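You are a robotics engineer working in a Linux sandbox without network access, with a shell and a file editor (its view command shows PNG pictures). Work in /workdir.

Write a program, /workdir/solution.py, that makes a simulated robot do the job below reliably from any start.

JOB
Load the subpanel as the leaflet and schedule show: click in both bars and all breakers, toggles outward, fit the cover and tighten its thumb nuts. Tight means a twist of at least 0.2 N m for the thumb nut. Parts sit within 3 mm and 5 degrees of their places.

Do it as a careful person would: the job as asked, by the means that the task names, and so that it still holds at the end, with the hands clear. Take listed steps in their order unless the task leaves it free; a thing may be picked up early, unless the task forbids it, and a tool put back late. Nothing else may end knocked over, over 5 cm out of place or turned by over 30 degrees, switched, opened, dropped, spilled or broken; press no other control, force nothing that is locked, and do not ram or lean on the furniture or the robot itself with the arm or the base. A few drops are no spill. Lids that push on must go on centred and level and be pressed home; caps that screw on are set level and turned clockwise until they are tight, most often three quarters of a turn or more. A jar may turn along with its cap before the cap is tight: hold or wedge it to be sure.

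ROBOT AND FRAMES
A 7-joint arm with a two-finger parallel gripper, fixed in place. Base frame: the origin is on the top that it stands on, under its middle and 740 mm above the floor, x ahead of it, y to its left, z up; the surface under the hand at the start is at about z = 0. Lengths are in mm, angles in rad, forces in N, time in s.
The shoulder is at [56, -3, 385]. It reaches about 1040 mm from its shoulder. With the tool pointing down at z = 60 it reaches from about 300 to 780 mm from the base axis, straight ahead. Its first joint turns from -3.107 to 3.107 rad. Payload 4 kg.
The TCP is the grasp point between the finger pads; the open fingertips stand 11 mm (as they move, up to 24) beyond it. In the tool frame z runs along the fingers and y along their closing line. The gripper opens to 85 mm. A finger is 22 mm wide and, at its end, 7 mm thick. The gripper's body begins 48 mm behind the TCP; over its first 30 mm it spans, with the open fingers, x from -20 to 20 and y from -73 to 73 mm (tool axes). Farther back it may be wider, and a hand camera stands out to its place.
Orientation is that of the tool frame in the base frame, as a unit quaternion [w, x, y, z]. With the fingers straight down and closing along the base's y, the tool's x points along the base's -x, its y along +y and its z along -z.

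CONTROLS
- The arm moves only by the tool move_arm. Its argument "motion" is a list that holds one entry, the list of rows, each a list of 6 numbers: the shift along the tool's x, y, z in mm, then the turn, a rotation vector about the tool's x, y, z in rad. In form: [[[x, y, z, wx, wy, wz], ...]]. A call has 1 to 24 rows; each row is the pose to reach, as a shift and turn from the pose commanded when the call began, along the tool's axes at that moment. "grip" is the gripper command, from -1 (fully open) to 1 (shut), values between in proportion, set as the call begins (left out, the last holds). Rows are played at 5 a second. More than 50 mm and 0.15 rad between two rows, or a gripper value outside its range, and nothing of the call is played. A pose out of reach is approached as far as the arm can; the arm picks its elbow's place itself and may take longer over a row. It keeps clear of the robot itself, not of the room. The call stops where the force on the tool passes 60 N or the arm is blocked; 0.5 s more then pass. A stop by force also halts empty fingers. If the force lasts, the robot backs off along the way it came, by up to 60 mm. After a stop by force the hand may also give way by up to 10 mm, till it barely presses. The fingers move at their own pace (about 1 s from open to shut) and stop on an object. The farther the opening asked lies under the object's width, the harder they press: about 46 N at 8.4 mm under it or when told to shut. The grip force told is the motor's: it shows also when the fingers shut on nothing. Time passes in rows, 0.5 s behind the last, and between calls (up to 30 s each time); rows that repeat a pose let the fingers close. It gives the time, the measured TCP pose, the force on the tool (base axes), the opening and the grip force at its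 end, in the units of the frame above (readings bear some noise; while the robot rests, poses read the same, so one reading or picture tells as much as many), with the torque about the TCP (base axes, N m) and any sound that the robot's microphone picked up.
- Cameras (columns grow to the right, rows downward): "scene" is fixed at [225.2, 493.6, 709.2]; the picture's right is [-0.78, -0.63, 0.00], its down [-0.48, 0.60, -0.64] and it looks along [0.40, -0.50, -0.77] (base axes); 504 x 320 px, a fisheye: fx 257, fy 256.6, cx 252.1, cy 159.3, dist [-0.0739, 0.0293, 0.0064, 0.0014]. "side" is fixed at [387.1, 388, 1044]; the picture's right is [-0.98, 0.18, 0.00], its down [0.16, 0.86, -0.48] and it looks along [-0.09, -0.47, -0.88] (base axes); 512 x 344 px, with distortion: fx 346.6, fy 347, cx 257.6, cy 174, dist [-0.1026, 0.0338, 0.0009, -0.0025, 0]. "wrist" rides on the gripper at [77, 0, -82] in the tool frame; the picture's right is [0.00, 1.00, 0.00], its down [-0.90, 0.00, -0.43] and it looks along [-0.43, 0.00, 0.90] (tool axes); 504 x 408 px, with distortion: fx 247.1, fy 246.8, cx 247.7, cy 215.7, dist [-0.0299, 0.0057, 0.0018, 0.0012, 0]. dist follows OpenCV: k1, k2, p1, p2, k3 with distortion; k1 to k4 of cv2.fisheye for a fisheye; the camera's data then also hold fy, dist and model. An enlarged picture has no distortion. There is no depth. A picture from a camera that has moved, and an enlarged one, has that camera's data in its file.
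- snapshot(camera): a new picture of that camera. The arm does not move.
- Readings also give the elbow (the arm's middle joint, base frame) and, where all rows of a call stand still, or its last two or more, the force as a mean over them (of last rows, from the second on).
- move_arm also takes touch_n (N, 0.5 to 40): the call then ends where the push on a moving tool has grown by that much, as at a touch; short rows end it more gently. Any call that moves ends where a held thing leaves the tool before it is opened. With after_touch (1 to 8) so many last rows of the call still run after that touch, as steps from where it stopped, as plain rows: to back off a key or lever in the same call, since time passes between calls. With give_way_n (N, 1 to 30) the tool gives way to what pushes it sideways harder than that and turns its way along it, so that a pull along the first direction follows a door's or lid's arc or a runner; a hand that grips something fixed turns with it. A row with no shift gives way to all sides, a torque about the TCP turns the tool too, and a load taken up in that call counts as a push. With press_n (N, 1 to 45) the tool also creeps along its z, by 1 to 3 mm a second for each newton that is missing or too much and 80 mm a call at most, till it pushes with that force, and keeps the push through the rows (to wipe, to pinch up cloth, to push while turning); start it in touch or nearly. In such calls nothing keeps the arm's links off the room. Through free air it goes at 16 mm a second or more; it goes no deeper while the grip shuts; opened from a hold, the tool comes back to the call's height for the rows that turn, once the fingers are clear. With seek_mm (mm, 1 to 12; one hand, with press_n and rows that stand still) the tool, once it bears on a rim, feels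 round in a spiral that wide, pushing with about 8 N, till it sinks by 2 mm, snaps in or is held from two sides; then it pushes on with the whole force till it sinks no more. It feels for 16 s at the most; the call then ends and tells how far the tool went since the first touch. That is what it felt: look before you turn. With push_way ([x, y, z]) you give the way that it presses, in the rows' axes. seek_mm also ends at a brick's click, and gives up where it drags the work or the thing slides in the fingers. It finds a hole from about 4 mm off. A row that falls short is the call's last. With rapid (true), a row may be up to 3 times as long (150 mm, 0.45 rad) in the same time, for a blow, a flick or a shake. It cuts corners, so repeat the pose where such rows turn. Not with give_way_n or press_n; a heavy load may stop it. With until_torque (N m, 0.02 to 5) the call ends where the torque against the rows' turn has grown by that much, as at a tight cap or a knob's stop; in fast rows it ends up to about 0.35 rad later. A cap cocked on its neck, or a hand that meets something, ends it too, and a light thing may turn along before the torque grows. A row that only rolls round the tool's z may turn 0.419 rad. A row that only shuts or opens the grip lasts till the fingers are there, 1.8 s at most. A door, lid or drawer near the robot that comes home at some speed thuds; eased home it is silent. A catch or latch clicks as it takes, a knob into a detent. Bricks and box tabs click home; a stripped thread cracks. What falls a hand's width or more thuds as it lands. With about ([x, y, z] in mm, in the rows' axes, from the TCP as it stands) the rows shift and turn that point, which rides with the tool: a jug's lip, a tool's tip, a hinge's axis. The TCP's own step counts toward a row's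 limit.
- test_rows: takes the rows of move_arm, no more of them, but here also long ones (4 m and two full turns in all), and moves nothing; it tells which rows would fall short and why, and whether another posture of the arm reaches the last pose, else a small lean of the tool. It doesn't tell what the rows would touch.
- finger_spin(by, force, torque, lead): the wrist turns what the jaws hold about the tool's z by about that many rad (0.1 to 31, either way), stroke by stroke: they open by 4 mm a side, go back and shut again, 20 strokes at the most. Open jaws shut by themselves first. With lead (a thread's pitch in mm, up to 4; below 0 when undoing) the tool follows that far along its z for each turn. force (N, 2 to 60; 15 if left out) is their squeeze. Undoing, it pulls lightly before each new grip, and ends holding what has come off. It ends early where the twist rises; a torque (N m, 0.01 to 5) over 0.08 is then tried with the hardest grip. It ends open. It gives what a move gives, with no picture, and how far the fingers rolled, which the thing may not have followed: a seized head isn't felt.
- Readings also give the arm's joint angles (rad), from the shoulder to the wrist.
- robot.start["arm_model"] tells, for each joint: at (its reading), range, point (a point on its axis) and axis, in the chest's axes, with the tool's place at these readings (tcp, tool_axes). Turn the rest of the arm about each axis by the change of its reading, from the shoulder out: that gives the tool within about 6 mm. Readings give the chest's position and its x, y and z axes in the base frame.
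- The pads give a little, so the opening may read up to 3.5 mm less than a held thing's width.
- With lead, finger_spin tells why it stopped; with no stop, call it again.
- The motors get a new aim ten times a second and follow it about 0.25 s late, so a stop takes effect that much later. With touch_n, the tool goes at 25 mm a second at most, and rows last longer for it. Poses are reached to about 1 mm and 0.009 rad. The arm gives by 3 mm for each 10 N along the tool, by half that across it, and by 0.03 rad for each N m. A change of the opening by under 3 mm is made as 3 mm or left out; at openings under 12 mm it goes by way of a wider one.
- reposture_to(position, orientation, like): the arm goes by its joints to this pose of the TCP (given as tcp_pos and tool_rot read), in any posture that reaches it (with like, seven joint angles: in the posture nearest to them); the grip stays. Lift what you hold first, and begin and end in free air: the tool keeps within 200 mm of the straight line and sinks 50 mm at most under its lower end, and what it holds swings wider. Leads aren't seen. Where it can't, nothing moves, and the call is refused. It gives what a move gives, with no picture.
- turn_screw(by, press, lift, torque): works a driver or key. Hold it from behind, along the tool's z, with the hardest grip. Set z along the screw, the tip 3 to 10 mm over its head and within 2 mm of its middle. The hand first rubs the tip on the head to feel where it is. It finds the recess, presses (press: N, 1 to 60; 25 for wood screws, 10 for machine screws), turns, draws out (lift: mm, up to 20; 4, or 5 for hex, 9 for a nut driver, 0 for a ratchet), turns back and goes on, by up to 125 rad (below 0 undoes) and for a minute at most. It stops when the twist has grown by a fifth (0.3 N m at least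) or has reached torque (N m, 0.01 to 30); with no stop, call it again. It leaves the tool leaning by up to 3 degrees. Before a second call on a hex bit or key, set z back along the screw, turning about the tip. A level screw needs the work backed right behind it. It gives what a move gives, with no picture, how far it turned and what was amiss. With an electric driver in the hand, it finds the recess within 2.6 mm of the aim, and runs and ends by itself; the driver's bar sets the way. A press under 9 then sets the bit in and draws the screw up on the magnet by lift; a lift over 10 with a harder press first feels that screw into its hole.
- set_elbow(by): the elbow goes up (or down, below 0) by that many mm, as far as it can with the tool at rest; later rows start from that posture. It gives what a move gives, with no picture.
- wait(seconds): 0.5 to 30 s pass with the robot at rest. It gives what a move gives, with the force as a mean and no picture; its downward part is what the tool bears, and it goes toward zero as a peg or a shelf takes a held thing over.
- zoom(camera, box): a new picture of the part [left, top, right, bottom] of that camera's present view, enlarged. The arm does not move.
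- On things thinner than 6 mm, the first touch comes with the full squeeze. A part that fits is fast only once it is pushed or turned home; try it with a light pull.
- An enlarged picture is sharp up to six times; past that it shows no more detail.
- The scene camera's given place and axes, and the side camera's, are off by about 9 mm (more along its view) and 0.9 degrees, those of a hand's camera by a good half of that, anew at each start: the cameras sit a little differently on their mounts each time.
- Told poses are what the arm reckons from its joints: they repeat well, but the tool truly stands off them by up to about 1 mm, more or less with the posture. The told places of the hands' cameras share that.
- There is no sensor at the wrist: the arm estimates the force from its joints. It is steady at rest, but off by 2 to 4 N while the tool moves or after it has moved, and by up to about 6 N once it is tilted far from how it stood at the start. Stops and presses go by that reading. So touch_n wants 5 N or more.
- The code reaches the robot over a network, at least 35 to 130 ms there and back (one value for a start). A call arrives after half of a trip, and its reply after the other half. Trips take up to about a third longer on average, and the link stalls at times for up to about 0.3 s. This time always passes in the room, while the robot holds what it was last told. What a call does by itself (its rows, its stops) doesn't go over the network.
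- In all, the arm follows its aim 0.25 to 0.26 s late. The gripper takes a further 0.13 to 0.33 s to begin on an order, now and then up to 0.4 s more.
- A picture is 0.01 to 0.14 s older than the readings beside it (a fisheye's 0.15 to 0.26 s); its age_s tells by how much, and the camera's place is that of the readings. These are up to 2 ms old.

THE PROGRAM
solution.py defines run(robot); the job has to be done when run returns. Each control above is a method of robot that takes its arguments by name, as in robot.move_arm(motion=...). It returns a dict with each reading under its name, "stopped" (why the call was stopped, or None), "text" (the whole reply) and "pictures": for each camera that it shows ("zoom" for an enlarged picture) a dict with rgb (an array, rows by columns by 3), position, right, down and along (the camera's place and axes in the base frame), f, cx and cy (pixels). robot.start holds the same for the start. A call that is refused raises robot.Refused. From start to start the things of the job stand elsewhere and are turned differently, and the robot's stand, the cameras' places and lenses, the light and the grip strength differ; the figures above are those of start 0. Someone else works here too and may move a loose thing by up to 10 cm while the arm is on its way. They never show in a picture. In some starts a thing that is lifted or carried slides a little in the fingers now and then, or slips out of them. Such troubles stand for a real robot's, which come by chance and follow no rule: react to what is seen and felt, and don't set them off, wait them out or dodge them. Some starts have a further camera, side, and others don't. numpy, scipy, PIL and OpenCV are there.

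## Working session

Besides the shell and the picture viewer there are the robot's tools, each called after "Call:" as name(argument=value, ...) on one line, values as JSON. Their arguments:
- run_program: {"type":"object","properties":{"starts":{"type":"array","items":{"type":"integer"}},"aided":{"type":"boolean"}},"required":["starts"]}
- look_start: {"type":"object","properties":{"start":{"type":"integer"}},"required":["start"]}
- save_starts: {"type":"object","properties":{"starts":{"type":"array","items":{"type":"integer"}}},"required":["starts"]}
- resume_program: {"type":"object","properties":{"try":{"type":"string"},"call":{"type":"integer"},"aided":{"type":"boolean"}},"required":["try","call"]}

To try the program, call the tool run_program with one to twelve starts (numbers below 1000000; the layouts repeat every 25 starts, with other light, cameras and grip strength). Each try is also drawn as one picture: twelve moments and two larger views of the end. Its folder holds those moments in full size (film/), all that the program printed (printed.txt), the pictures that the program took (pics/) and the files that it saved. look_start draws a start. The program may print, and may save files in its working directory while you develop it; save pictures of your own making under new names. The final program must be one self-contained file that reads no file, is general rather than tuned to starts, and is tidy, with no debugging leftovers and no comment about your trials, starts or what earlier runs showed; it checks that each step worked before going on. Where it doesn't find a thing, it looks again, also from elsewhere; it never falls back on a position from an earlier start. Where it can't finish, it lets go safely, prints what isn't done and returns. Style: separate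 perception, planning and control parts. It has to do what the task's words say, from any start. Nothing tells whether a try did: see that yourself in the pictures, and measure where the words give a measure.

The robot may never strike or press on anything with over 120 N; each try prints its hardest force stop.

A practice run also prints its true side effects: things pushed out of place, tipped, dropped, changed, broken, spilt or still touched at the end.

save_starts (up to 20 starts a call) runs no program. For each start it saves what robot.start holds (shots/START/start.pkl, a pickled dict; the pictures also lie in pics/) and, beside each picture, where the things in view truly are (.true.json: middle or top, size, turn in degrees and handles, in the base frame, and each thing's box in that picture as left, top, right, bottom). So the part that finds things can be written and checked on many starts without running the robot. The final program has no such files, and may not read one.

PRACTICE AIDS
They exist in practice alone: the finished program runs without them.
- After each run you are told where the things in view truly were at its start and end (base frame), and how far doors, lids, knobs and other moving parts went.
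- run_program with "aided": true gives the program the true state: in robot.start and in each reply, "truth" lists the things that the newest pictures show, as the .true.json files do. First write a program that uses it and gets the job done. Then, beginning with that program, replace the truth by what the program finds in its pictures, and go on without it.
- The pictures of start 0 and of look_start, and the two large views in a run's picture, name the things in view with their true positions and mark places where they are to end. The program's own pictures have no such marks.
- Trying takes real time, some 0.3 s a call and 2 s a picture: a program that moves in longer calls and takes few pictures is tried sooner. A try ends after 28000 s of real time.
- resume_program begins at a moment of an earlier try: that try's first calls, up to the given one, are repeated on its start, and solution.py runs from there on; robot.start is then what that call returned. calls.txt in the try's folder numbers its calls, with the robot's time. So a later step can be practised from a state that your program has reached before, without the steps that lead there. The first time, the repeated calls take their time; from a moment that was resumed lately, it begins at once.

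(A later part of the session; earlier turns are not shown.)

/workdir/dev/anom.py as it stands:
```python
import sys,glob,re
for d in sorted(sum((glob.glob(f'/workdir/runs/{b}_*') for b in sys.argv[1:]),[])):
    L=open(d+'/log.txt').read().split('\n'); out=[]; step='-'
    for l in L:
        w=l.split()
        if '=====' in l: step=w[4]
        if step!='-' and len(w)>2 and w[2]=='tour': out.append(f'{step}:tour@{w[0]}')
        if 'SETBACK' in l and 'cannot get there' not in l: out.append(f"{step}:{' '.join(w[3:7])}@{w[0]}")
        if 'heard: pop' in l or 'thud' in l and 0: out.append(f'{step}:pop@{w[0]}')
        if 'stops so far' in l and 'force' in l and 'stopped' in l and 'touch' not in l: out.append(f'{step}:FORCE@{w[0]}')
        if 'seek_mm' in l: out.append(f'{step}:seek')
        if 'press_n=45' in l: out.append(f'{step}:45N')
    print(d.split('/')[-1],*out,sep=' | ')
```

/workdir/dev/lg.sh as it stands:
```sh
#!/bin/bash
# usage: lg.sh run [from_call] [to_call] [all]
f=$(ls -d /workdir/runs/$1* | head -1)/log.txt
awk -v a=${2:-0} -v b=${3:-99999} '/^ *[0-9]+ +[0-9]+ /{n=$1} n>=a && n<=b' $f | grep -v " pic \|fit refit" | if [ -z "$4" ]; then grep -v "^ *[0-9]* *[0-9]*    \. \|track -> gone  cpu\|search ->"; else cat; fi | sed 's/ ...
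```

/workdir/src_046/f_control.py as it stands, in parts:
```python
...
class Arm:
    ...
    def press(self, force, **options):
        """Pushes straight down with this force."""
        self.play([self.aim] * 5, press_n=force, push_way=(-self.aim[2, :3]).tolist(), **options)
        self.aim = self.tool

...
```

```bash
cd /workdir && n=$(grep "===== 3 " runs/049_start418/log.txt | awk '{print $1}'); m=$(grep "===== 4 " runs/049_start418/log.txt | awk '{print $1}'); dev/lg.sh 049_start418 $n $m all | sed -n '/carry -> place=True/,$p' | grep "touch_n\|press_n\|in_hand\|fit inst" | sed 's/ Tz [-0-9.]*//; s/ q \[[^]]*\]//; s/push_way= //; s/ el [0-9]*//; s/stopped in row/row/' | cut -c1-120 | head -24; dev/lg.sh 049_start418 $n $m all | grep "touch_n\|press_n\|in_hand" | tail -4 | sed 's/ Tz [-0-9.]*//; s/ q \[[^]]*\]//; s/push_way= //; s/ el [0-9]*//' | cut -c1-120; dev/lg.sh 049_start418 $n $m | grep "fit take\|in_hand\|pick_up ->" | head -6; grep "cal 9" runs/049_start418/log.txt
```

```text
 261 514 fit install s=0.58 seen=0.32 [ 0.2 0.2 1.1 0. -0. -0. ]
 263 518 . 14 touch_n=10 p [347.3 291.4 94.1] F [-0.5 0.5 -2.9] op 42.1
 267 522 . 4 touch_n=8.0 p [349.7 291.7 89.5] F [-3.7 -1. -2.2] op 42.1 row 4: touch
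 268 522 in_hand s=0.72 seen=0.14 w=138 [-0.1 0.1 -0.2 0. -0.2 0. ] 
 269 530 . 5 press_n=10 seek_mm=3 p [348.6 290.7 87.3] F [-1.2 0.7 -1.9] op 42.1 the tool went since the first touch: [-
 270 531 . 5 press_n=32 p [348.8 290.8 86.4] F [-5.9 -6.5 31.3] op 42.1
 271 533 . 5 press_n=45 p [348.9 290.8 86.3] F [-7.4 -8.6 42.7] op 42.1
 277 536 in_hand s=0.72 seen=0.16 w=160 [-0. 0.1 -0.2 0. -0.1 0. ] 
 282 541 . 4 touch_n=8.0 p [348.8 291.8 88.2] F [-0.8 2.4 -1.3] op 42.1 row 4: touch
 283 541 in_hand s=0.70 seen=0.14 w=133 [-0.1 0.2 -0.2 0. -0.3 -0. ] 
 284 556 . 5 press_n=10 seek_mm=3 p [347.7 292.1 86.8] F [-1.5 -0.7 1.4] op 42.1 the tool went since the first touch: [-
 285 557 . 5 press_n=32 p [348. 292.6 86. ] F [-5.1 -6.3 31.4] op 42.1
 286 559 . 5 press_n=45 p [347.8 292.9 85.6] F [-5.7 -6.5 42.6] op 42.1
 292 563 in_hand s=0.81 seen=0.15 w=198 [-0.1 0.2 -0.1 0. -0.1 0. ] 
 296 567 . 5 touch_n=8.0 p [350.1 291.4 89.3] F [-2.3 -1.3 0.9] op 42.1 row 4: touch
 297 567 in_hand s=0.72 seen=0.14 w=144 [ 0. 0.1 -0.1 0. -0.1 0. ] 
 298 576 . 5 press_n=10 seek_mm=3 p [348.7 289.4 86.5] F [-0.9 0.2 -2.5] op 42.1 the tool went since the first touch: [-
 299 578 . 5 press_n=32 p [349.1 289.4 86. ] F [-5.3 -6.5 30.8] op 42.1
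 300 579 . 5 press_n=45 p [349.2 289.4 85.9] F [-7. -9. 44.3] op 42.1
 305 582 in_hand s=0.75 seen=0.14 w=156 [ 0.1 0.2 -0.3 0. -0. -0. ] 
 309 586 . 4 touch_n=8.0 p [350.3 290.8 89. ] F [-1.5 1.1 -1.3] op 42.1 row 4: touch
 310 586 in_hand s=0.74 seen=0.14 w=150 [ 0. 0.1 -0.2 0. -0.2 0. ] 
 311 604 . 5 press_n=10 seek_mm=3 p [348. 291.9 86.8] F [-0.3 0.1 5.2] op 42.1 the tool went since the first touch: [-2.
 312 605 . 5 press_n=32 p [348.2 292.1 86.3] F [-2.2 -2.3 29.9] op 42.1
 374 691 . 4 touch_n=8.0 p [351.1 292. 91.3] F [-0.1 0.8 -1.6] op 42.1 stopped in row 4: touch
 375 691 in_hand s=0.73 seen=0.15 w=166 [ 0.1 -0.1 0. 0. -0.2 0. ] 
 376 708 . 5 press_n=10 seek_mm=3 p [345.7 292.5 86.2] F [ 1.8 -1. 5.2] op 42.1 the tool went since the first touch: [-4
 377 710 . 5 press_n=32 p [347.8 291.3 83.9] F [ 0. -8.3 30.4] op 42.1 heard: snap
 234 461 fit take s=0.73 seen=0.29 [ 1. 0.3 0.7 -0. -0.2 0. ]
 239 468 pick_up -> w=42 tilt=15 cpu=0.1
 242 476 in_hand s=0.48 seen=0.24 w=94 [-0.1 0.5 -0.5 0. -0. 0. ] 
 251 496 fit take s=0.72 seen=0.45 [-0.4 1. 1.1 0. 0.4 0. ]
 256 503 pick_up -> w=42 tilt=45 cpu=0.1
 261 514 in_hand s=0.74 seen=0.39 w=357 [ 0.1 0.3 -0.3 0. 0.1 -0. ] 
  37     91    cal 9 [-0.8  4.6 -3.5 -0.1  0.  -0.4] [309.7 249.9  -0.    0.    0.  -89.9]
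```

```bash
cd /workdir && r=049_start402; n=$(grep "===== 7 " runs/$r/log.txt | awk '{print $1}'); m=$(grep "===== 8 " runs/$r/log.txt | awk '{print $1}'); dev/lg.sh $r $n $m all | sed -n '/pick_up -> w=42 tilt=[08]/,$p' | grep "touch_n\|press_n\|in_hand\|fit inst\|carry" | sed 's/ Tz [-0-9.]*//; s/ q \[[^]]*\]//; s/push_way= //; s/ el [0-9]*//; s/stopped in row/row/' | cut -c1-120 | tail -26; grep "cal 9" runs/$r/log.txt; python dev/anom.py 049 | grep 402
```

```text
 427 814 in_hand s=0.46 seen=0.43 w=212 [-0.5 -1.6 -0.6 0. -0. -0. ] 
 427 814 carry -> place=True tilt=8 cpu=1.0
 427 814 fit install s=0.68 seen=0.14 [-0.2 0.1 0.7 0. -0.1 -0. ]
 429 819 . 14 touch_n=10 p [218.6 186.7 93.6] F [0. 0.7 0.5] op 42.0
 431 821 . 4 touch_n=8.0 p [221.5 185.8 91.3] F [1.3 0.2 1.6] op 42.0 row 3: touch
 432 821 in_hand s=0.56 seen=0.23 w=176 [-0.1 0.7 -1.5 -0. -0. 0. ] 
 433 831 . 5 press_n=10 seek_mm=3 p [220.1 186.5 88.3] F [ 1.2 -0.9 3.9] op 42.0 the tool went since the first touch: [-
 435 832 in_hand s=0.50 seen=0.24 w=135 [-0. 1. -1.2 0. -0. -0. ] 
 438 835 . 4 touch_n=8.0 p [221.6 186.4 91.2] F [0.4 0.9 0.9] op 42.0 row 3: touch
 439 835 in_hand s=0.55 seen=0.24 w=171 [-0. 0.7 -1.4 -0. -0. -0. ] 
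 440 842 . 5 press_n=10 seek_mm=3 p [223. 185.9 88.1] F [ 0.8 -0.1 1.7] op 42.0 the tool went since the first touch: [1.
 442 843 in_hand s=0.56 seen=0.21 w=151 [-0. 0.2 -1.3 -0. -0. 0. ] 
 445 847 . 4 touch_n=8.0 p [223.1 186.5 88. ] F [0.4 0.3 1.3] op 42.0 row 4: touch
 446 847 in_hand s=0.55 seen=0.21 w=153 [-0.2 -2.5 -0.9 0. -0. 0.2] 
 447 857 . 5 press_n=10 seek_mm=3 p [223.8 186.4 88. ] F [0.3 0.7 3.1] op 42.0 the tool went since the first touch: [0.9
 449 858 in_hand s=0.58 seen=0.21 w=163 [ 0. 0.3 -1.3 -0. -0.1 0. ] 
 454 863 . 4 touch_n=8.0 p [222.4 185.3 87.6] F [1.9 3.4 2.3] op 42.0 row 4: touch
 455 863 in_hand s=0.60 seen=0.21 w=196 [-0. -0.6 -0.9 0. 0. -0.1] 
 456 870 . 5 press_n=10 seek_mm=3 p [221.4 186.8 87.9] F [ 1.9 -0.6 2.9] op 42.0 the tool went since the first touch: [-
 458 871 in_hand s=0.55 seen=0.23 w=169 [ 0.1 0.2 -1.3 -0. -0. -0.1] 
 463 876 . 4 touch_n=8.0 p [221.1 186.7 90.6] F [ 2.7 -2.5 0. ] op 42.0 row 2: touch
 464 876 in_hand s=0.55 seen=0.24 w=168 [ 0. 0.4 -1.3 -0. -0.1 -0. ] 
 465 894 . 5 press_n=10 seek_mm=3 p [222.7 185.5 87.4] F [-7.7 2.5 6.9] op 42.0 the tool went since the first touch: [0.
 466 895 . 5 press_n=32 p [222.6 185.9 86.2] F [-10.3 2. 31.4] op 42.0 heard: snap
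  36     87    cal 9 [  7.   -0.3 -13.   -0.5   0.    0.8] [298.2 144.3  -0.    0.    0.  -90.1]
049_start402 | 2:it is no longer@209 | 7:seek | 7:seek | 7:seek | 7:seek | 7:seek | 8:it slipped out of@500 | 8:seek | 8:seek | 8:seek | 8:seek | 8:seek | 9:it slipped out of@623 | 10:it slipped out of@684 | 12:it does not go@794 | 12:it slipped out of@815 | 16:seek
```

```bash
cd /workdir && wc -l src/*.py && cat src/g_job.py
```

```text
   213 src/a_geometry.py
   325 src/b_things.py
   259 src/c_vision.py
   451 src/d_search.py
   370 src/e_plan.py
   149 src/f_control.py
   562 src/g_job.py
  2329 total


# ======================================================================================
# Control: looking round
# ======================================================================================

class Scout:
    """Takes the hand clear of everything from pose to pose, and the camera to what must be seen."""
    TALL = STAND + box(2000, 2000, (0, 325))        # nothing on the worktop is higher
    BEHIND = box(670, (180, 540), (0, 320))         # where the boards stand, in the panel's frame
    LOOKS = [(380, 0, -2.2), (220, 0, -2.2), (300, 36, None), (220, 0, -0.7),       # distance, slant, wrist's roll
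             (220, 0, 0.7), (300, -36, None), (220, 0, 2.2), (380, 0, 2.2)]

    def __init__(self, arm):
        self.arm, self.scene, self.part = arm, None, None       # `part` is the one in hand
        self.unseen = Boxes()                                   # room to keep out of for now
        self.failed = []                                        # poses of the tool at which a grip did not work

    def obstacles(self):
        known = self.scene and self.scene.panel is not None
        return self.scene.solids(without=self.part) + self.unseen if known else self.TALL

    def route(self, goal, obstacles=None):
        body = hand(int(round(self.arm.opening)))
        if self.arm.held:
            body += self.part.model.shape.body.at(inverse(self.arm.held.pose))
        return plan_route(self.arm.tool, goal, body, self.obstacles() if obstacles is None else obstacles)

    def go(self, goal, obstacles=None):
        self.arm.follow(self.route(goal, obstacles))

    def go_to_first(self, goals, obstacles=None):
        """Takes the hand to the first of these poses that it can get to, and tells which that is."""
        for k, goal in enumerate(goals[:10]):
            try:
                route = self.route(goal, obstacles)
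            except Setback:
                continue
            self.arm.follow(route)
            return k
        raise Setback('the hand cannot get there')

    def ready_fingers(self, opening):
        """Opens or narrows the empty fingers; higher up, if here they would brush something."""
        swept = solid(*(fingers(int(each)) for each in np.linspace(self.arm.opening, opening, 4)[1:]))
        tools = np.array([shift(rise * Z) @ self.arm.aim for rise in range(0, 80, 10)])
        clear = swept.gaps(tools, self.obstacles()) > 5
        if not clear[0]:
            self.go_to_first(tools[clear])
        self.arm.set_fingers(opening)

    def go_to_see(self, points, distance, sides=FROM_ABOVE, without=None):
        self.go_to_first(lookouts(points, sides, distance, self.arm.tool, int(round(self.arm.opening)),
                                  self.obstacles(), self.scene.solids(without=without)))

    def survey(self):
        """Finds the panel, the boards and the parts."""
        arm, views = self.arm, []
        arm.slide(shift(max(0, 395 - arm.tool[2, 3]) * Z) @ arm.tool @ twist(arm.joints[6] / 3 * Z), 45)
        for distance in (480, 580):
            for swing in np.linspace(-105, 93, 7)[::-1 if arm.tool[1, 3] > 0 else 1]:
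                self.go(overlook(swing, distance), self.TALL)
                views.append(arm.look())
            self.scene = Scene(table_shade(views))
            if any(self.measure_panel(guess) for guess in self.scene.panel_guesses(views)):
                break
        else:
            raise Setback('the panel is not to be seen')
        for view in views:
            view.remount(arm.mount)
        self.find_boards(views)
        views += self.tour()
        self.scene.find_boards(views)
        self.scene.search(views, *self.scene.region(), MODELS)

    def find_boards(self, views):
        """Finds the leaflet and the schedule in these pictures, or else in more, taken from their front."""
        panel = self.scene.panel
        self.scene.find_boards(views)
        self.unseen = self.BEHIND.at(panel)
        for x in (-350, 0, 350):
            if len(self.scene.boards) < 2:
                with suppress(Setback):
                    self.go_to_see(apply(panel, [x, 300, 120] + 80 * CUBE), 450, facing(-panel[:3, 1]))
                    views.append(self.arm.look())
                    self.scene.find_boards(views)
        self.unseen = Boxes()

    def measure_panel(self, guess):
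        """Tells whether the panel is near the guess. If so, looks at it from near and far and with the hand
        turned every way, which also tells how the camera sits on its mount."""
        arm, sightings = self.arm, []

        def look(pose, distance, obstacles, sides=FROM_ABOVE, roll=None):
            corners = PANEL_HULL.at(pose).corners()
            self.go_to_first(lookouts(corners, sides, distance, arm.tool, int(FULL_OPENING), obstacles, roll=roll),
                             obstacles)
            view = arm.look(corners, 12 if sightings else 80)
            found = sight_panel(pose, view, 20 if sightings else 80)
            if found.score > 0.45:
                sightings.append((view, inverse(view.pose) @ found.pose))
                arm.mount, pose = calibrate(sightings)
            return pose

        with suppress(Setback):
            guess = look(guess, 470, self.TALL)
        if not sightings:
            return False
        low = STAND + box(2000, 2000, (0, 90)) + self.BEHIND.at(guess)
        for distance, slant, roll in self.LOOKS:
            with suppress(Setback):
                guess = look(guess, distance, low, sides_near(slanted(slant, guess[:3, 0])), roll)
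        self.scene.panel = guess
        return True

    def tour(self, sides=FROM_ABOVE):
        """Pictures that between them show the whole worktop from above."""
        unseen, views = self.scene.ground(), []
        blockers = self.scene.fixtures() + PANEL_HULL.at(self.scene.panel)
        for _ in range(18):
            apart = np.linalg.norm(unseen[:, None] - unseen, axis=2)
            gain = (apart < 170).sum(1) / (np.linalg.norm(unseen - self.arm.tool[:3, 3], axis=1) + 100)
            if not len(unseen):
                break
            apart = apart[gain.argmax()]
            done = apart < 90
            with suppress(Setback):
                self.go_to_see(unseen[apart < 170], 340, sides)
                views.append(self.arm.look())
                done |= covered(views[-1], unseen, blockers)
            unseen = unseen[~done]
        return views

    def inspect(self, part, sides):
        """Looks closely at a part and round it; returns what lies there now, if anything."""
        corners, middle = part.body.corners(), part.middle
        self.go_to_see(corners, 380 if part.model is PLATE else 260, sides, without=part)
        views = [self.arm.look(), self.arm.look(corners, 25)]
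        now = self.update(views, middle)
        if now and now.model in BARS:
            for side in (1, -1):
                if now.screws < 0.8:
                    with suppress(Setback):
                        self.go_to_see(now.body.corners(), 240, facing(side * now.pose[:3, 2]), without=now)
                        views.append(self.arm.look(now.body.corners()))
                        self.scene.track(views[1:])
        return now

    def update(self, views, spot, reach=130):
        self.scene.track(views)
        self.scene.search(views, spot - reach, spot + reach, MODELS[1:], thorough=True)
        near = [part for part in self.scene.loose if np.linalg.norm((part.middle - spot)[:2]) < 30]
        return max(near, key=lambda part: part.score, default=None)

    def rummage(self, place, spot, needed):
        """Looks from five sides for a part that lies on or against something near a spot; returns it, if any."""
        scene, views, space = self.scene, [], spot * (X + Y) + 40 * Z + CUBE * [150, 150, 40]
        scene.loose = [part for part in scene.loose if part.model is not place.kind.model
                       or not part.lodged and part.score > SURE or abs(part.middle - spot)[:2].max() > 150]
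        for way in [Z] + [slanted(24, heading(angle)) for angle in range(0, 360, 90)]:
            with suppress(Setback):
                self.go_to_see(space, 370, sides_near(way))
                views.append(self.arm.look(space, 20))
        if not views:
            return None
        found = fit(scene.assembly(), scene.panel, views, FLAT, 5)
        if found.score > LIKELY and found.seen > 0.5:
            scene.move_panel(found.pose)
        return scene.search_space(views, space.min(0), space.max(0), place, needed)

    def find(self, kind):
        """A loose part of this kind that a close look has just borne out."""
        sides = FROM_ABOVE
        for attempt in range(3):
            passed = []
            while candidates := [part for part in self.scene.candidates(kind, doubtful=attempt > 0)
                                 if all(np.linalg.norm(part.middle - spot) > 20 for spot in passed)]:
                part = min(candidates, key=lambda each: 6 * each.misfits.get(kind, 1) + self.effort(each))
                passed.append(part.middle)
                part = self.inspect(part, sides)
                if part and part.kind is kind and part.sharp:
                    return part
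            sides = sides_near(slanted(25, heading(120 * attempt)))
            views = self.tour(sides)
            self.scene.track(views)
            self.scene.search(views, *self.scene.region(), MODELS, thorough=attempt > 0)
        raise Missing(f'no {kind.name} is to be seen')

    def effort(self, part):
        """How hard a part is to take, by the room round it, how well it was seen, and earlier failures."""
        cramped = min(grip_costs(part.pose, part.model.grips, self.scene.solids(without=part)).min(), 5)
        failures = sum(np.linalg.norm(tool[:3, 3] - part.middle) < 50 for tool in self.failed)
        return cramped - 4 * part.score + 2 * failures


# ======================================================================================
# Control: the job
# ======================================================================================

class Job(Scout):
    ATTEMPTS = 12
    NUDGES = [(0, 0), (0, -0.8), (0, 0.8), (0.8, 0), (-0.8, 0), (1.3, -1.3), (-1.3, -1.3), (1.3, 1.3), (-1.3, 1.3)]

    def __init__(self, arm):
        super().__init__(arm)
        self.view = None        # the last picture of the part in hand
        self.nut = None         # where the nut that was set on last will be once it is tight
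        self.turns = 0.0        # how far it has been turned
        self.astray = []        # spots where a part may have fallen, each with the score that a sighting needs

    def complete(self, place):
        self.fill(place)
        self.reseat()
        if place.kind is THUMB_NUT:
            self.screw_down(place)

    def fill(self, place):
        """Brings a part of the right kind to its place and makes it fast, with several attempts."""
        searched, snaps = False, self.arm.snaps
        for _ in range(self.ATTEMPTS):
            try:
                if not self.retrieve(place, snaps):
                    self.bring(self.find(place.kind), place)
                return
            except Missing:
                if searched:
                    raise
                last_seen = [part.middle for part in self.scene.vanished if part.kind is place.kind][-2:]
                self.astray += [(spot, FAINTLY) for spot in [self.scene.panel[:3, 3], *last_seen]]
                searched = True
            except Setback as setback:
                print(f'{place.kind.name}, {place.where}: {setback}; trying again')
                self.recover()
        raise Setback(f'the {place.kind.name} would not go to its place')

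    def bring(self, part, place):
        for _ in range(5):
            transfer = Transfer(self.scene, part, place)
            self.pick_up(part, transfer)
            target, is_place = self.carry(transfer)
            if is_place:
                return self.install(place, target)
            unsure = self.arm.held.play
            self.set_down(target)
            if unsure:
                part = self.find(place.kind)
        raise Setback('it could not be turned the right way')

    def pick_up(self, part, transfer):
        grips = transfer.grips(part)
        if not grips:
            raise Setback('there is no room for the fingers')
        grips.sort(key=lambda grip: sum(max(difference(part.pose @ grip.pose, tool)) < 12 for tool in self.failed))
        self.take(part, grips)
        self.arm.slide(shift(20 * Z) @ self.arm.aim, 10)

    def take(self, part, grips, in_panel=False):
        """Closes the fingers on a part, with the first of these grips that the hand can get to."""
        arm = self.arm
        self.ready_fingers(grips[0].opening(in_panel))
        grip = grips[self.go_to_first([part.pose @ grip.pose @ shift(-APPROACH * Z) for grip in grips])]
        arm.set_fingers(grip.opening(in_panel))
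        self.failed.append(part.pose @ grip.pose)
        view = arm.look(part.body.corners())
        found = fit(part.model.shape, part.pose, [view], NEARLY_FLAT, 5, self.scene.solids(without=part))
        if found.score < 0.35 or difference(found.pose, part.pose)[0] > 4.5:
            raise Setback('it is no longer where it was')
        part.pose = found.pose
        tool = part.pose @ grip.pose
        arm.slide(tool @ shift(-APPROACH * Z))
        if arm.touch(tool, 12, 5.0):
            arm.back_off()
            raise Setback('the fingers met something')
        arm.settle(tool, 0.8)
        arm.set_fingers(0)
        if not grip.width - 4 < arm.opening < grip.width + grip.play + 3:
            arm.set_fingers(grip.opening(in_panel))
            arm.back_off()
            raise Setback('the fingers did not close on it as they should')
        self.failed.pop()
        taken = inverse(part.pose) @ arm.tool
        self.part, arm.held = part, replace(grip, pose=shift(taken[:3, 3] - grip.pose[:3, 3]) @ grip.pose)

    def carry(self, transfer):
        """Takes the part to hover over its next stop; returns that, and whether it is the part's place."""
        for _ in range(4):
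            target, is_place = self.hover(transfer)
            if self.arm.held.play or self.check_hold(target):
                return target, is_place
        raise Setback('it keeps sliding in the fingers')

    def hover(self, transfer):
        targets = transfer.targets(self.arm.held)
        return targets[self.go_to_first([shift((self.part.model.hover if is_place else 25) * Z) @ target
                                         @ self.arm.held.pose for target, is_place in targets])]

    def check_hold(self, target):
        """Measures how the part lies in the fingers, and tells whether it has stayed put; if not, this grip
        no longer serves to fit it. What lies behind it can mislead, so bad news gets a second look."""
        arm = self.arm
        found, slid = self.measure_hold(target)
        if slid or found.score < 0.3:
            self.go_to_first([shift(apply(turn(Z, bearing(target[:3, 0]) + angle), [9, 11, 14])) @ arm.aim
                              for angle in range(0, 360, 90)] + [arm.aim])
            found, slid = self.measure_hold(target)
        if found.score < 0.25:
            raise Setback('it cannot be made out in the fingers')
        arm.held.pose = inverse(found.pose) @ self.view.tool
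        arm.held.firm &= not slid
        return not slid

    def measure_hold(self, target):
        """Fits the part in hand to a picture that also shows where it is to go."""
        arm, part, shape = self.arm, self.part, self.part.model.shape
        poses = (arm.tool @ inverse(arm.held.pose), target)
        self.view = arm.look(np.vstack([shape.body.at(pose).corners() for pose in poses]), 45)
        return fit_in_hand(shape, arm.held, part.pose[2, :3], self.view, self.scene.solids(without=part))

    def set_down(self, target):
        tool = target @ self.arm.held.pose
        self.arm.slide(shift(max(self.arm.tool[2, 3] - tool[2, 3], 3) * Z) @ tool)
        self.arm.touch(shift(-12 * Z) @ tool)
        self.part.pose = target
        self.let_go()

    def let_go(self, in_panel=False):
        self.arm.ease()
        if self.arm.held:
            self.arm.set_fingers(self.arm.held.opening(in_panel))
        self.part = None
        self.arm.back_off()

    def install(self, place, target):
        arm, part, scene = self.arm, self.part, self.scene
        reference = LOADED if part.model in (PLATE, KNOB) else scene.assembly()
        hiding = solid(part.model.shape.body.at(arm.tool @ inverse(arm.held.pose)),
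                       *(each.body for each in scene.fitted if each.model in (PLATE, KNOB)))
        panel = fit(reference, scene.panel, [self.view], ALMOST_FIXED, 2.5, hiding).pose
        seen = panel @ inverse(scene.panel) @ target
        if part.model is PLATE:
            self.seat_cover(seen)
        elif part.model is KNOB:
            self.start_nut(seen)
        else:
            self.click_in(seen, panel)
        scene.count_fitted(part, target)
        scene.move_panel(panel)
        self.let_go(in_panel=True)

    def lower(self, target, clear, home, axes):
        """Lowers the part from `clear` mm above its place, a little aside each time, and yields
        whenever it has come within `home` mm of it. Gives up once the part has slid in the fingers."""
        arm, seat, snaps = self.arm, target @ self.arm.held.pose, self.arm.snaps
        creep = np.zeros(3)     # how far feeling about has shifted it in the fingers

        def height():
            return arm.tool[2, 3] - seat[2, 3]

        for nudge in self.NUDGES:
            aside = axes[:3, :2] @ nudge - creep
            arm.settle(shift(aside + clear * Z) @ seat)
            arm.touch(shift(aside - 4 * Z) @ seat)
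            slid = height() >= home and self.measure_hold(target)[1]
            if height() >= home and not slid:
                arm.press(10, seek_mm=3)
            if height() < home or arm.snaps > snaps:
                yield
                slid = height() < -3.5
            arm.ease()
            arm.slide(shift((seat[2, 3] + clear - arm.aim[2, 3]) * Z) @ arm.aim)
            if slid:
                break
            found, slid = self.measure_hold(target)
            if found.score > LIKELY and not slid:
                creep = (found.pose - arm.tool @ inverse(arm.held.pose))[:3, 3] * (X + Y)
        arm.slide(shift(self.part.model.hover * Z) @ seat)
        raise Setback('it does not go in')

    def click_in(self, target, panel):
        arm, snaps = self.arm, self.arm.snaps
        seat = shift(-3 * panel[:3, 1] * (self.part.model in BREAKERS)) @ target @ arm.held.pose
        arm.slide(shift(self.part.model.hover * Z) @ seat)
        if arm.touch(shift(9 * Z) @ seat, 10, 5.0):
            arm.slide(shift(self.part.model.hover * Z) @ seat)
            raise Setback('something is in its way')
        for _ in self.lower(target, 7, 3, panel):
            if self.press_home(snaps):
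                return

    def press_home(self, snaps):
        """Presses ever harder until a snap is heard beyond so many; tells whether one was."""
        for force in (32, 45):
            if self.arm.snaps == snaps:
                self.arm.press(force)
        return self.arm.snaps > snaps

    def press_again(self, part, snaps):
        """Does the same for a part that sits in its place and is not in hand."""
        grips = [grip for grip in part.model.grips if grip.firm]
        costs = grip_costs(part.pose, grips, self.scene.solids(without=part), True)[0]
        self.take(part, [grips[k] for k in np.argsort(costs)], in_panel=True)
        try:
            return self.press_home(snaps)
        finally:
            self.let_go(in_panel=True)

    def reseat(self):
        """Presses the fitted parts home again, the nearest first, while one is known to have come loose."""
        arm, here = self.arm, self.arm.tool[:3, 3]
        for part in sorted(self.scene.fitted[:-1], key=lambda each: np.linalg.norm(each.middle - here)):
            if arm.pops:
                with suppress(Setback):
                    arm.pops -= self.press_again(part, arm.snaps)
        arm.pops = 0

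    def seat_cover(self, target):
        for _ in self.lower(target, 22, 2, target):
            return self.arm.press(12)

    def start_nut(self, target):
        """Sets a nut over the stud's tip, down to where the thread begins."""
        next(self.lower(target, 19, 10, target))
        self.nut = shift((self.arm.tool @ inverse(self.arm.held.pose))[:3, 3] * (X + Y) + target[2, 3] * Z)
        self.turns = 0.0

    def screw_down(self, place):
        """Tightens the nut that was just set on. If that fails, looks for it, and sets it on anew if it is gone."""
        for _ in range(4):
            part = self.scene.fitted[-1]
            try:
                return self.tighten(part)
            except Setback as setback:
                print(f'{place.kind.name}, {place.where}: {setback}; trying again')
            self.go_to_see(part.body.corners(), 260, without=part)
            guess = shift(max(THREAD - self.turns, 0) * Z) @ self.nut
            found = fit(NUT, guess, [self.arm.look(part.body.corners(), 40)], FLAT, 20)
            if found.score > LIKELY:
                self.nut = shift((found.pose - guess)[:3, 3]) @ self.nut
            else:
                self.scene.fitted.pop()
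                self.fill(place)
        raise Setback('the nut cannot be tightened')

    def tighten(self, part):
        """Turns the nut down its thread, stroke by stroke, until it is tight."""
        arm = self.arm
        grip, length = plan_strokes(self.nut, self.scene.solids(without=part))
        self.go(self.nut @ grip.pose @ shift(-APPROACH * Z))
        try:
            while self.turns < THREAD + 6:
                rise = shift(max(THREAD - self.turns, 0) * Z)
                arm.settle(rise @ self.nut @ grip.pose, 0.9)
                arm.set_fingers(0)
                if arm.opening < grip.width - 4:
                    raise Setback('the jaws missed it')
                self.nut = centred(self.nut, grip, arm.tool)
                if self.twist(rise @ self.nut, grip, length, self.turns > THREAD + 0.3):
                    return
                self.nut, self.turns = centred(self.nut, grip, arm.tool), self.turns + length / 360
                arm.set_fingers(grip.opening())
                arm.play(stroke(rise @ self.nut, grip, length, 0))
            raise Setback('it does not get tight')
        finally:
            arm.set_fingers(grip.opening())
            arm.back_off()

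    def twist(self, nut, grip, length, overdue):
        """One clockwise stroke, in single steps wherever the nut resists; tells whether it is tight.
        A tight nut stays behind, and its corners force the jaws apart: that takes about 0.5 N m."""
        arm, angle = self.arm, 0.0
        while angle < length - 8 and (overdue or arm.play(stroke(nut, grip, angle, length), until_torque=0.3)):
            angle = max(angle, (10 - bearing((inverse(nut) @ arm.tool @ inverse(grip.pose))[:3, 0])) % 360 - 10)
            narrowest = arm.opening
            for tool in stroke(nut, grip, angle, min(angle + 60, length)):
                arm.play([tool, tool])
                narrowest = min(narrowest, arm.opening)
                if arm.opening > narrowest + 1.1:
                    return True
            angle += 60
        return False

    def recover(self):
        """Gets the hand free after a setback: a part in it is set aside, one that fell is looked for."""
        for attempt in range(3):
            if self.arm.held:
                with suppress(Setback):
                    self.set_aside(by_touch=attempt > 0)
        if self.arm.held:
            raise Setback('the hand cannot get rid of a part')
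        if self.part:
            with suppress(Setback):
                self.look_for_fallen()

    def set_aside(self, by_touch):
        transfer = Transfer(self.scene, self.part, None)
        if by_touch:
            self.arm.touch(shift(40 * Z) @ self.arm.aim, 20, 5.0)
        self.set_down((self.hover if by_touch else self.carry)(transfer)[0])

    def look_for_fallen(self):
        def count():
            return sum(part.model is model and part.score > 0.4 for part in self.scene.loose)

        model, spot = self.part.model, self.arm.tool[:3, 3] * (X + Y)
        self.scene.loose.remove(self.part)
        self.astray.append((spot, FAINTLY))
        self.part, before = None, count()
        self.arm.set_fingers(self.arm.opening + 20)
        self.go_to_see(spot + 60 * CUBE * (X + Y) + 10 * Z, 330)
        self.arm.set_fingers(FULL_OPENING)
        self.update([self.arm.look()], spot, 250)
        if count() > before:
            self.astray.pop()
            if PANEL_HULL.at(self.scene.panel).distance(spot[None]).min() == 0:
                self.astray.append((spot, PLAINLY))

    def retrieve(self, place, snaps):
        """Finds the parts that have come to lie on or against something, and lays them flat on the table.
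        Tells whether one has fallen right into this place instead, and has snapped home there."""
        while self.astray:
            (spot, needed), middle = self.astray[-1], self.scene.panel[:3, 3]
            part = self.rummage(place, spot, needed)
            if not part and 30 < np.linalg.norm((spot - middle)[:2]) < 300:
                part = self.rummage(place, middle, needed)
            if part and part.lodged:
                self.astray[-1] = (part.middle, PLAINLY)
                seats = [seat for seat in place.seats(self.scene.panel) if max(difference(part.pose, seat)) < 4.5]
                if seats and part.model in BARS + BREAKERS and self.press_again(part, snaps):
                    self.scene.count_fitted(part, seats[0])
                    self.astray = []
                    return True
                transfer = Transfer(self.scene, part, None)
                self.pick_up(part, transfer)
            self.astray.pop()
            if self.arm.held:
                self.set_down(self.carry(transfer)[0])
        return False

    def stand_clear(self):
        """Lowers onto whatever is below anything that is still in hand, and takes the hand up and away."""
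        arm = self.arm
        if arm.held:
            with suppress(Setback):
                arm.touch(shift(-arm.tool[2, 3] * Z) @ arm.tool)
                self.let_go()
        try:
            self.go(overlook(np.clip(bearing(arm.tool[:3, 3] - SHOULDER), -90, 90)))
        except Setback:
            arm.touch(shift(max(200 - arm.tool[2, 3], 0) * Z) @ arm.tool, 15, 5.0)


def run(robot):
    job, todo = Job(Arm(robot)), list(PLACES)
    try:
        job.survey()
        while todo:
            job.complete(todo[0])
            todo.pop(0)
    except Setback as setback:
        print(f'Stopped: {setback}. Not done:', '; '.join(f'{place.kind.name} ({place.where})' for place in todo))
    with suppress(Setback):
        job.stand_clear()
```

```bash
cd /workdir && cat src/f_control.py && cat dev/cfg.py && cat dev/tail.py
```

```text
# ======================================================================================
# Control: the arm, its fingers and its camera
# ======================================================================================

def spaced(tools, steps):
    """Rows along a path of poses, `steps` mm apart; a turn counts by how far it swings the wrist."""
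    tools = np.asarray(tools)
    moves = np.linalg.norm(np.diff(tools[:, :3, 3], axis=0), axis=1)
    turns = np.linalg.norm(rotvec(inverse(tools[:-1]) @ tools[1:]), axis=1)
    progress = np.r_[0, np.cumsum(np.maximum(moves, 330 * turns) / steps + 1e-6)]
    marks = np.interp(np.linspace(0, progress[-1], int(progress[-1]) + 2)[1:], progress, np.arange(len(tools)))
    return [blend(tools[int(mark)], tools[int(np.ceil(mark))], mark % 1) for mark in marks]


class Arm:
    """Moves the tool and keeps the latest readings. `aim` is the pose last commanded."""
    STIFFNESS = np.array([6.0, 6.0, 2.9])       # N for each mm that the arm gives, along the tool's axes

    def __init__(self, robot):
        self.robot, self.mount = robot, SAME
        self.held = None                    # the grip on the part in hand
        self.snaps, self.pops = 0, 0        # how often a part was heard to go home, and to come loose
        self.read(robot.start)
        self.aim, self.camera_offsets = self.tool, []
        self.asked = self.opening           # the opening last commanded
        self.idle = self.force              # the force as it read before the latest touch
        self.lens = self.view(robot.start['pictures']['wrist'])

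    def call(self, control, **arguments):
        try:
            return getattr(self.robot, control)(**arguments)
        except self.robot.Refused as refusal:
            raise Setback(f'{control} was refused: {refusal}') from refusal

    def read(self, reply):
        self.tool = shift(reply['tcp_pos'])
        self.tool[:3, :3] = Rotation.from_quat(np.roll(reply['tool_rot'], -1)).as_matrix()
        self.force, self.torque = np.array(reply['ft_force']), np.array(reply['torque'])
        self.opening, self.joints, self.elbow = reply['opening'], np.array(reply['joint angles']), reply['elbow']
        heard = reply['text'].partition('heard')[2]
        self.snaps += heard.count('snap') + heard.count('click')
        self.pops += heard.count('pop')

    @property
    def free(self):
        """Whether nothing keeps the tool from its aim: it neither pushes nor is shut on something fixed."""
        return abs(self.force).max() < 8 and (self.held or self.asked > 0)

    def view(self, picture):
        """A picture as a view, with the camera's told place brought in line with the tool's."""
        told = frame(picture['position'], np.array(picture['right']), picture['along'])
        self.camera_offsets.append(told[:3, 3] - (self.tool @ CAMERA_ON_TOOL)[:3, 3])
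        return View(picture, shift(-np.median(self.camera_offsets, axis=0)) @ told, self.opening, self.mount)

    def look(self, points=None, margin=12.0):
        """A picture of the hand camera: the whole view, or enlarged round some points."""
        if points is None:
            return self.view(self.call('snapshot', camera='wrist')['pictures']['wrist'])
        self.lens.told = self.tool @ CAMERA_ON_TOOL
        self.lens.remount(self.mount)
        size, pixels = self.lens.size, self.lens.project(points)
        low, high = np.clip(pixels.min(0), 0, size), np.clip(pixels.max(0), 0, size)
        needed = high - low + 2 * margin / self.lens.grain(points.mean(0))
        half = size / 2 * np.clip((needed / size).max(), 0.17, 0.95)
        middle = np.clip((low + high) / 2, half, size - half)
        reply = self.call('zoom', camera='wrist', box=np.r_[middle - half, middle + half].tolist())
        return self.view(reply['pictures']['zoom'])

    def play(self, tools, **options):
        """Takes the tool through these poses, one row each. Tells why it stopped early, if it did."""
        while len(tools):
            tools = np.array([*spaced([self.aim, tools[0]], 48), *tools[1:]])
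            steps = inverse(self.aim) @ tools[:24]
            rows = np.hstack([steps[:, :3, 3], rotvec(steps)])
            rows = rows[np.cumsum(np.linalg.norm(rows[:, 3:], axis=1) > 2.65) <= 1]
            reply = self.call('move_arm', motion=[rows.tolist()], **options)
            self.read(reply)
            self.aim, tools = tools[len(rows) - 1], tools[len(rows):]
            stop = reply['stopped'] or ('out of reach' if 'out of reach' in reply['text'] else None)
            if stop:
                self.aim = self.tool
            elif self.free and 'grip' not in options:
                distance, angle = difference(self.aim, self.tool)
                self.aim = blend(self.aim, self.tool, 1 if distance > 2.5 or angle > 1.5 else 0.25)
            if self.held and reply['stopped'] and not options:
                self.read(self.call('wait', seconds=0.5))
            if self.held and self.opening < self.held.width - 6:
                self.held = None
                raise Setback('it slipped out of the fingers')
            if stop:
                return stop
        return None

    def follow(self, route):
        """Goes along a planned route, more slowly where there is little room, and keeps the elbow up."""
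        rows, last = [], self.aim
        for tools, gaps in route:
            rows += spaced([last, *tools[1:]], np.clip(1.2 * np.minimum(gaps[1:], gaps[:-1]), 12, 45))
            last = rows[-1]
            rows += [last] * int(gaps[-1] < 40)
        for piece in np.array_split(rows, len(rows) // 24 + 1):
            stop = self.play(piece)
            if stop:
                raise Setback(f'the arm was held up on its way: {stop}')
            if Posture(self.tool).elbow[0, 2] - self.elbow[2] > 10:
                self.read(self.call('set_elbow', by=300))

    def slide(self, goal, step=15.0, **options):
        """Goes straight to a pose."""
        return self.play(spaced([self.aim, goal], step), **options)

    def settle(self, goal, tolerance=0.45):
        """Goes straight to a pose nearby, and works off what the arm falls short."""
        self.slide(goal)
        force = self.force
        for _ in range(3):
            distance, angle = difference(goal, self.tool)
            if max(distance, 1.3 * angle) < tolerance or distance > 4 or np.linalg.norm(self.force - force) > 2.5:
                break
            self.slide(self.aim @ inverse(self.tool) @ goal)

    def touch(self, goal, force=8.0, step=3.0):
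        """Goes gently toward a pose; tells whether something stopped the tool well short of it."""
        self.idle = self.force
        return bool(self.slide(goal, step, touch_n=force)) and difference(goal, self.tool)[0] > 2

    def press(self, force, **options):
        """Pushes straight down with this force."""
        self.play([self.aim] * 5, press_n=force, push_way=(-self.aim[2, :3]).tolist(), **options)
        self.aim = self.tool

    def ease(self):
        """Takes back what the arm has given under a push, so that it rests without strain."""
        before = np.inf
        while 6 < (strain := np.linalg.norm(self.force - self.idle)) < 0.8 * before:
            before = strain
            self.slide(self.aim @ shift((self.force - self.idle) @ self.tool[:3, :3] / self.STIFFNESS))
        self.aim = self.tool

    def set_fingers(self, opening):
        self.held = None
        if max(abs(opening - self.opening), abs(opening - self.asked)) > 2:
            self.play([self.aim], grip=float(1 - 2 * opening / FULL_OPENING))
            self.asked = opening

    def back_off(self, distance=APPROACH):
        self.slide(self.aim @ shift(-distance * Z))
CFG=dict(cut=90)
# ---------------- development harness ----------------
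import sys, time, pickle, os, traceback, glob
np.set_printoptions(precision=2, suppress=True, linewidth=220)
exec(open('/workdir/dev/harness.py').read())
```

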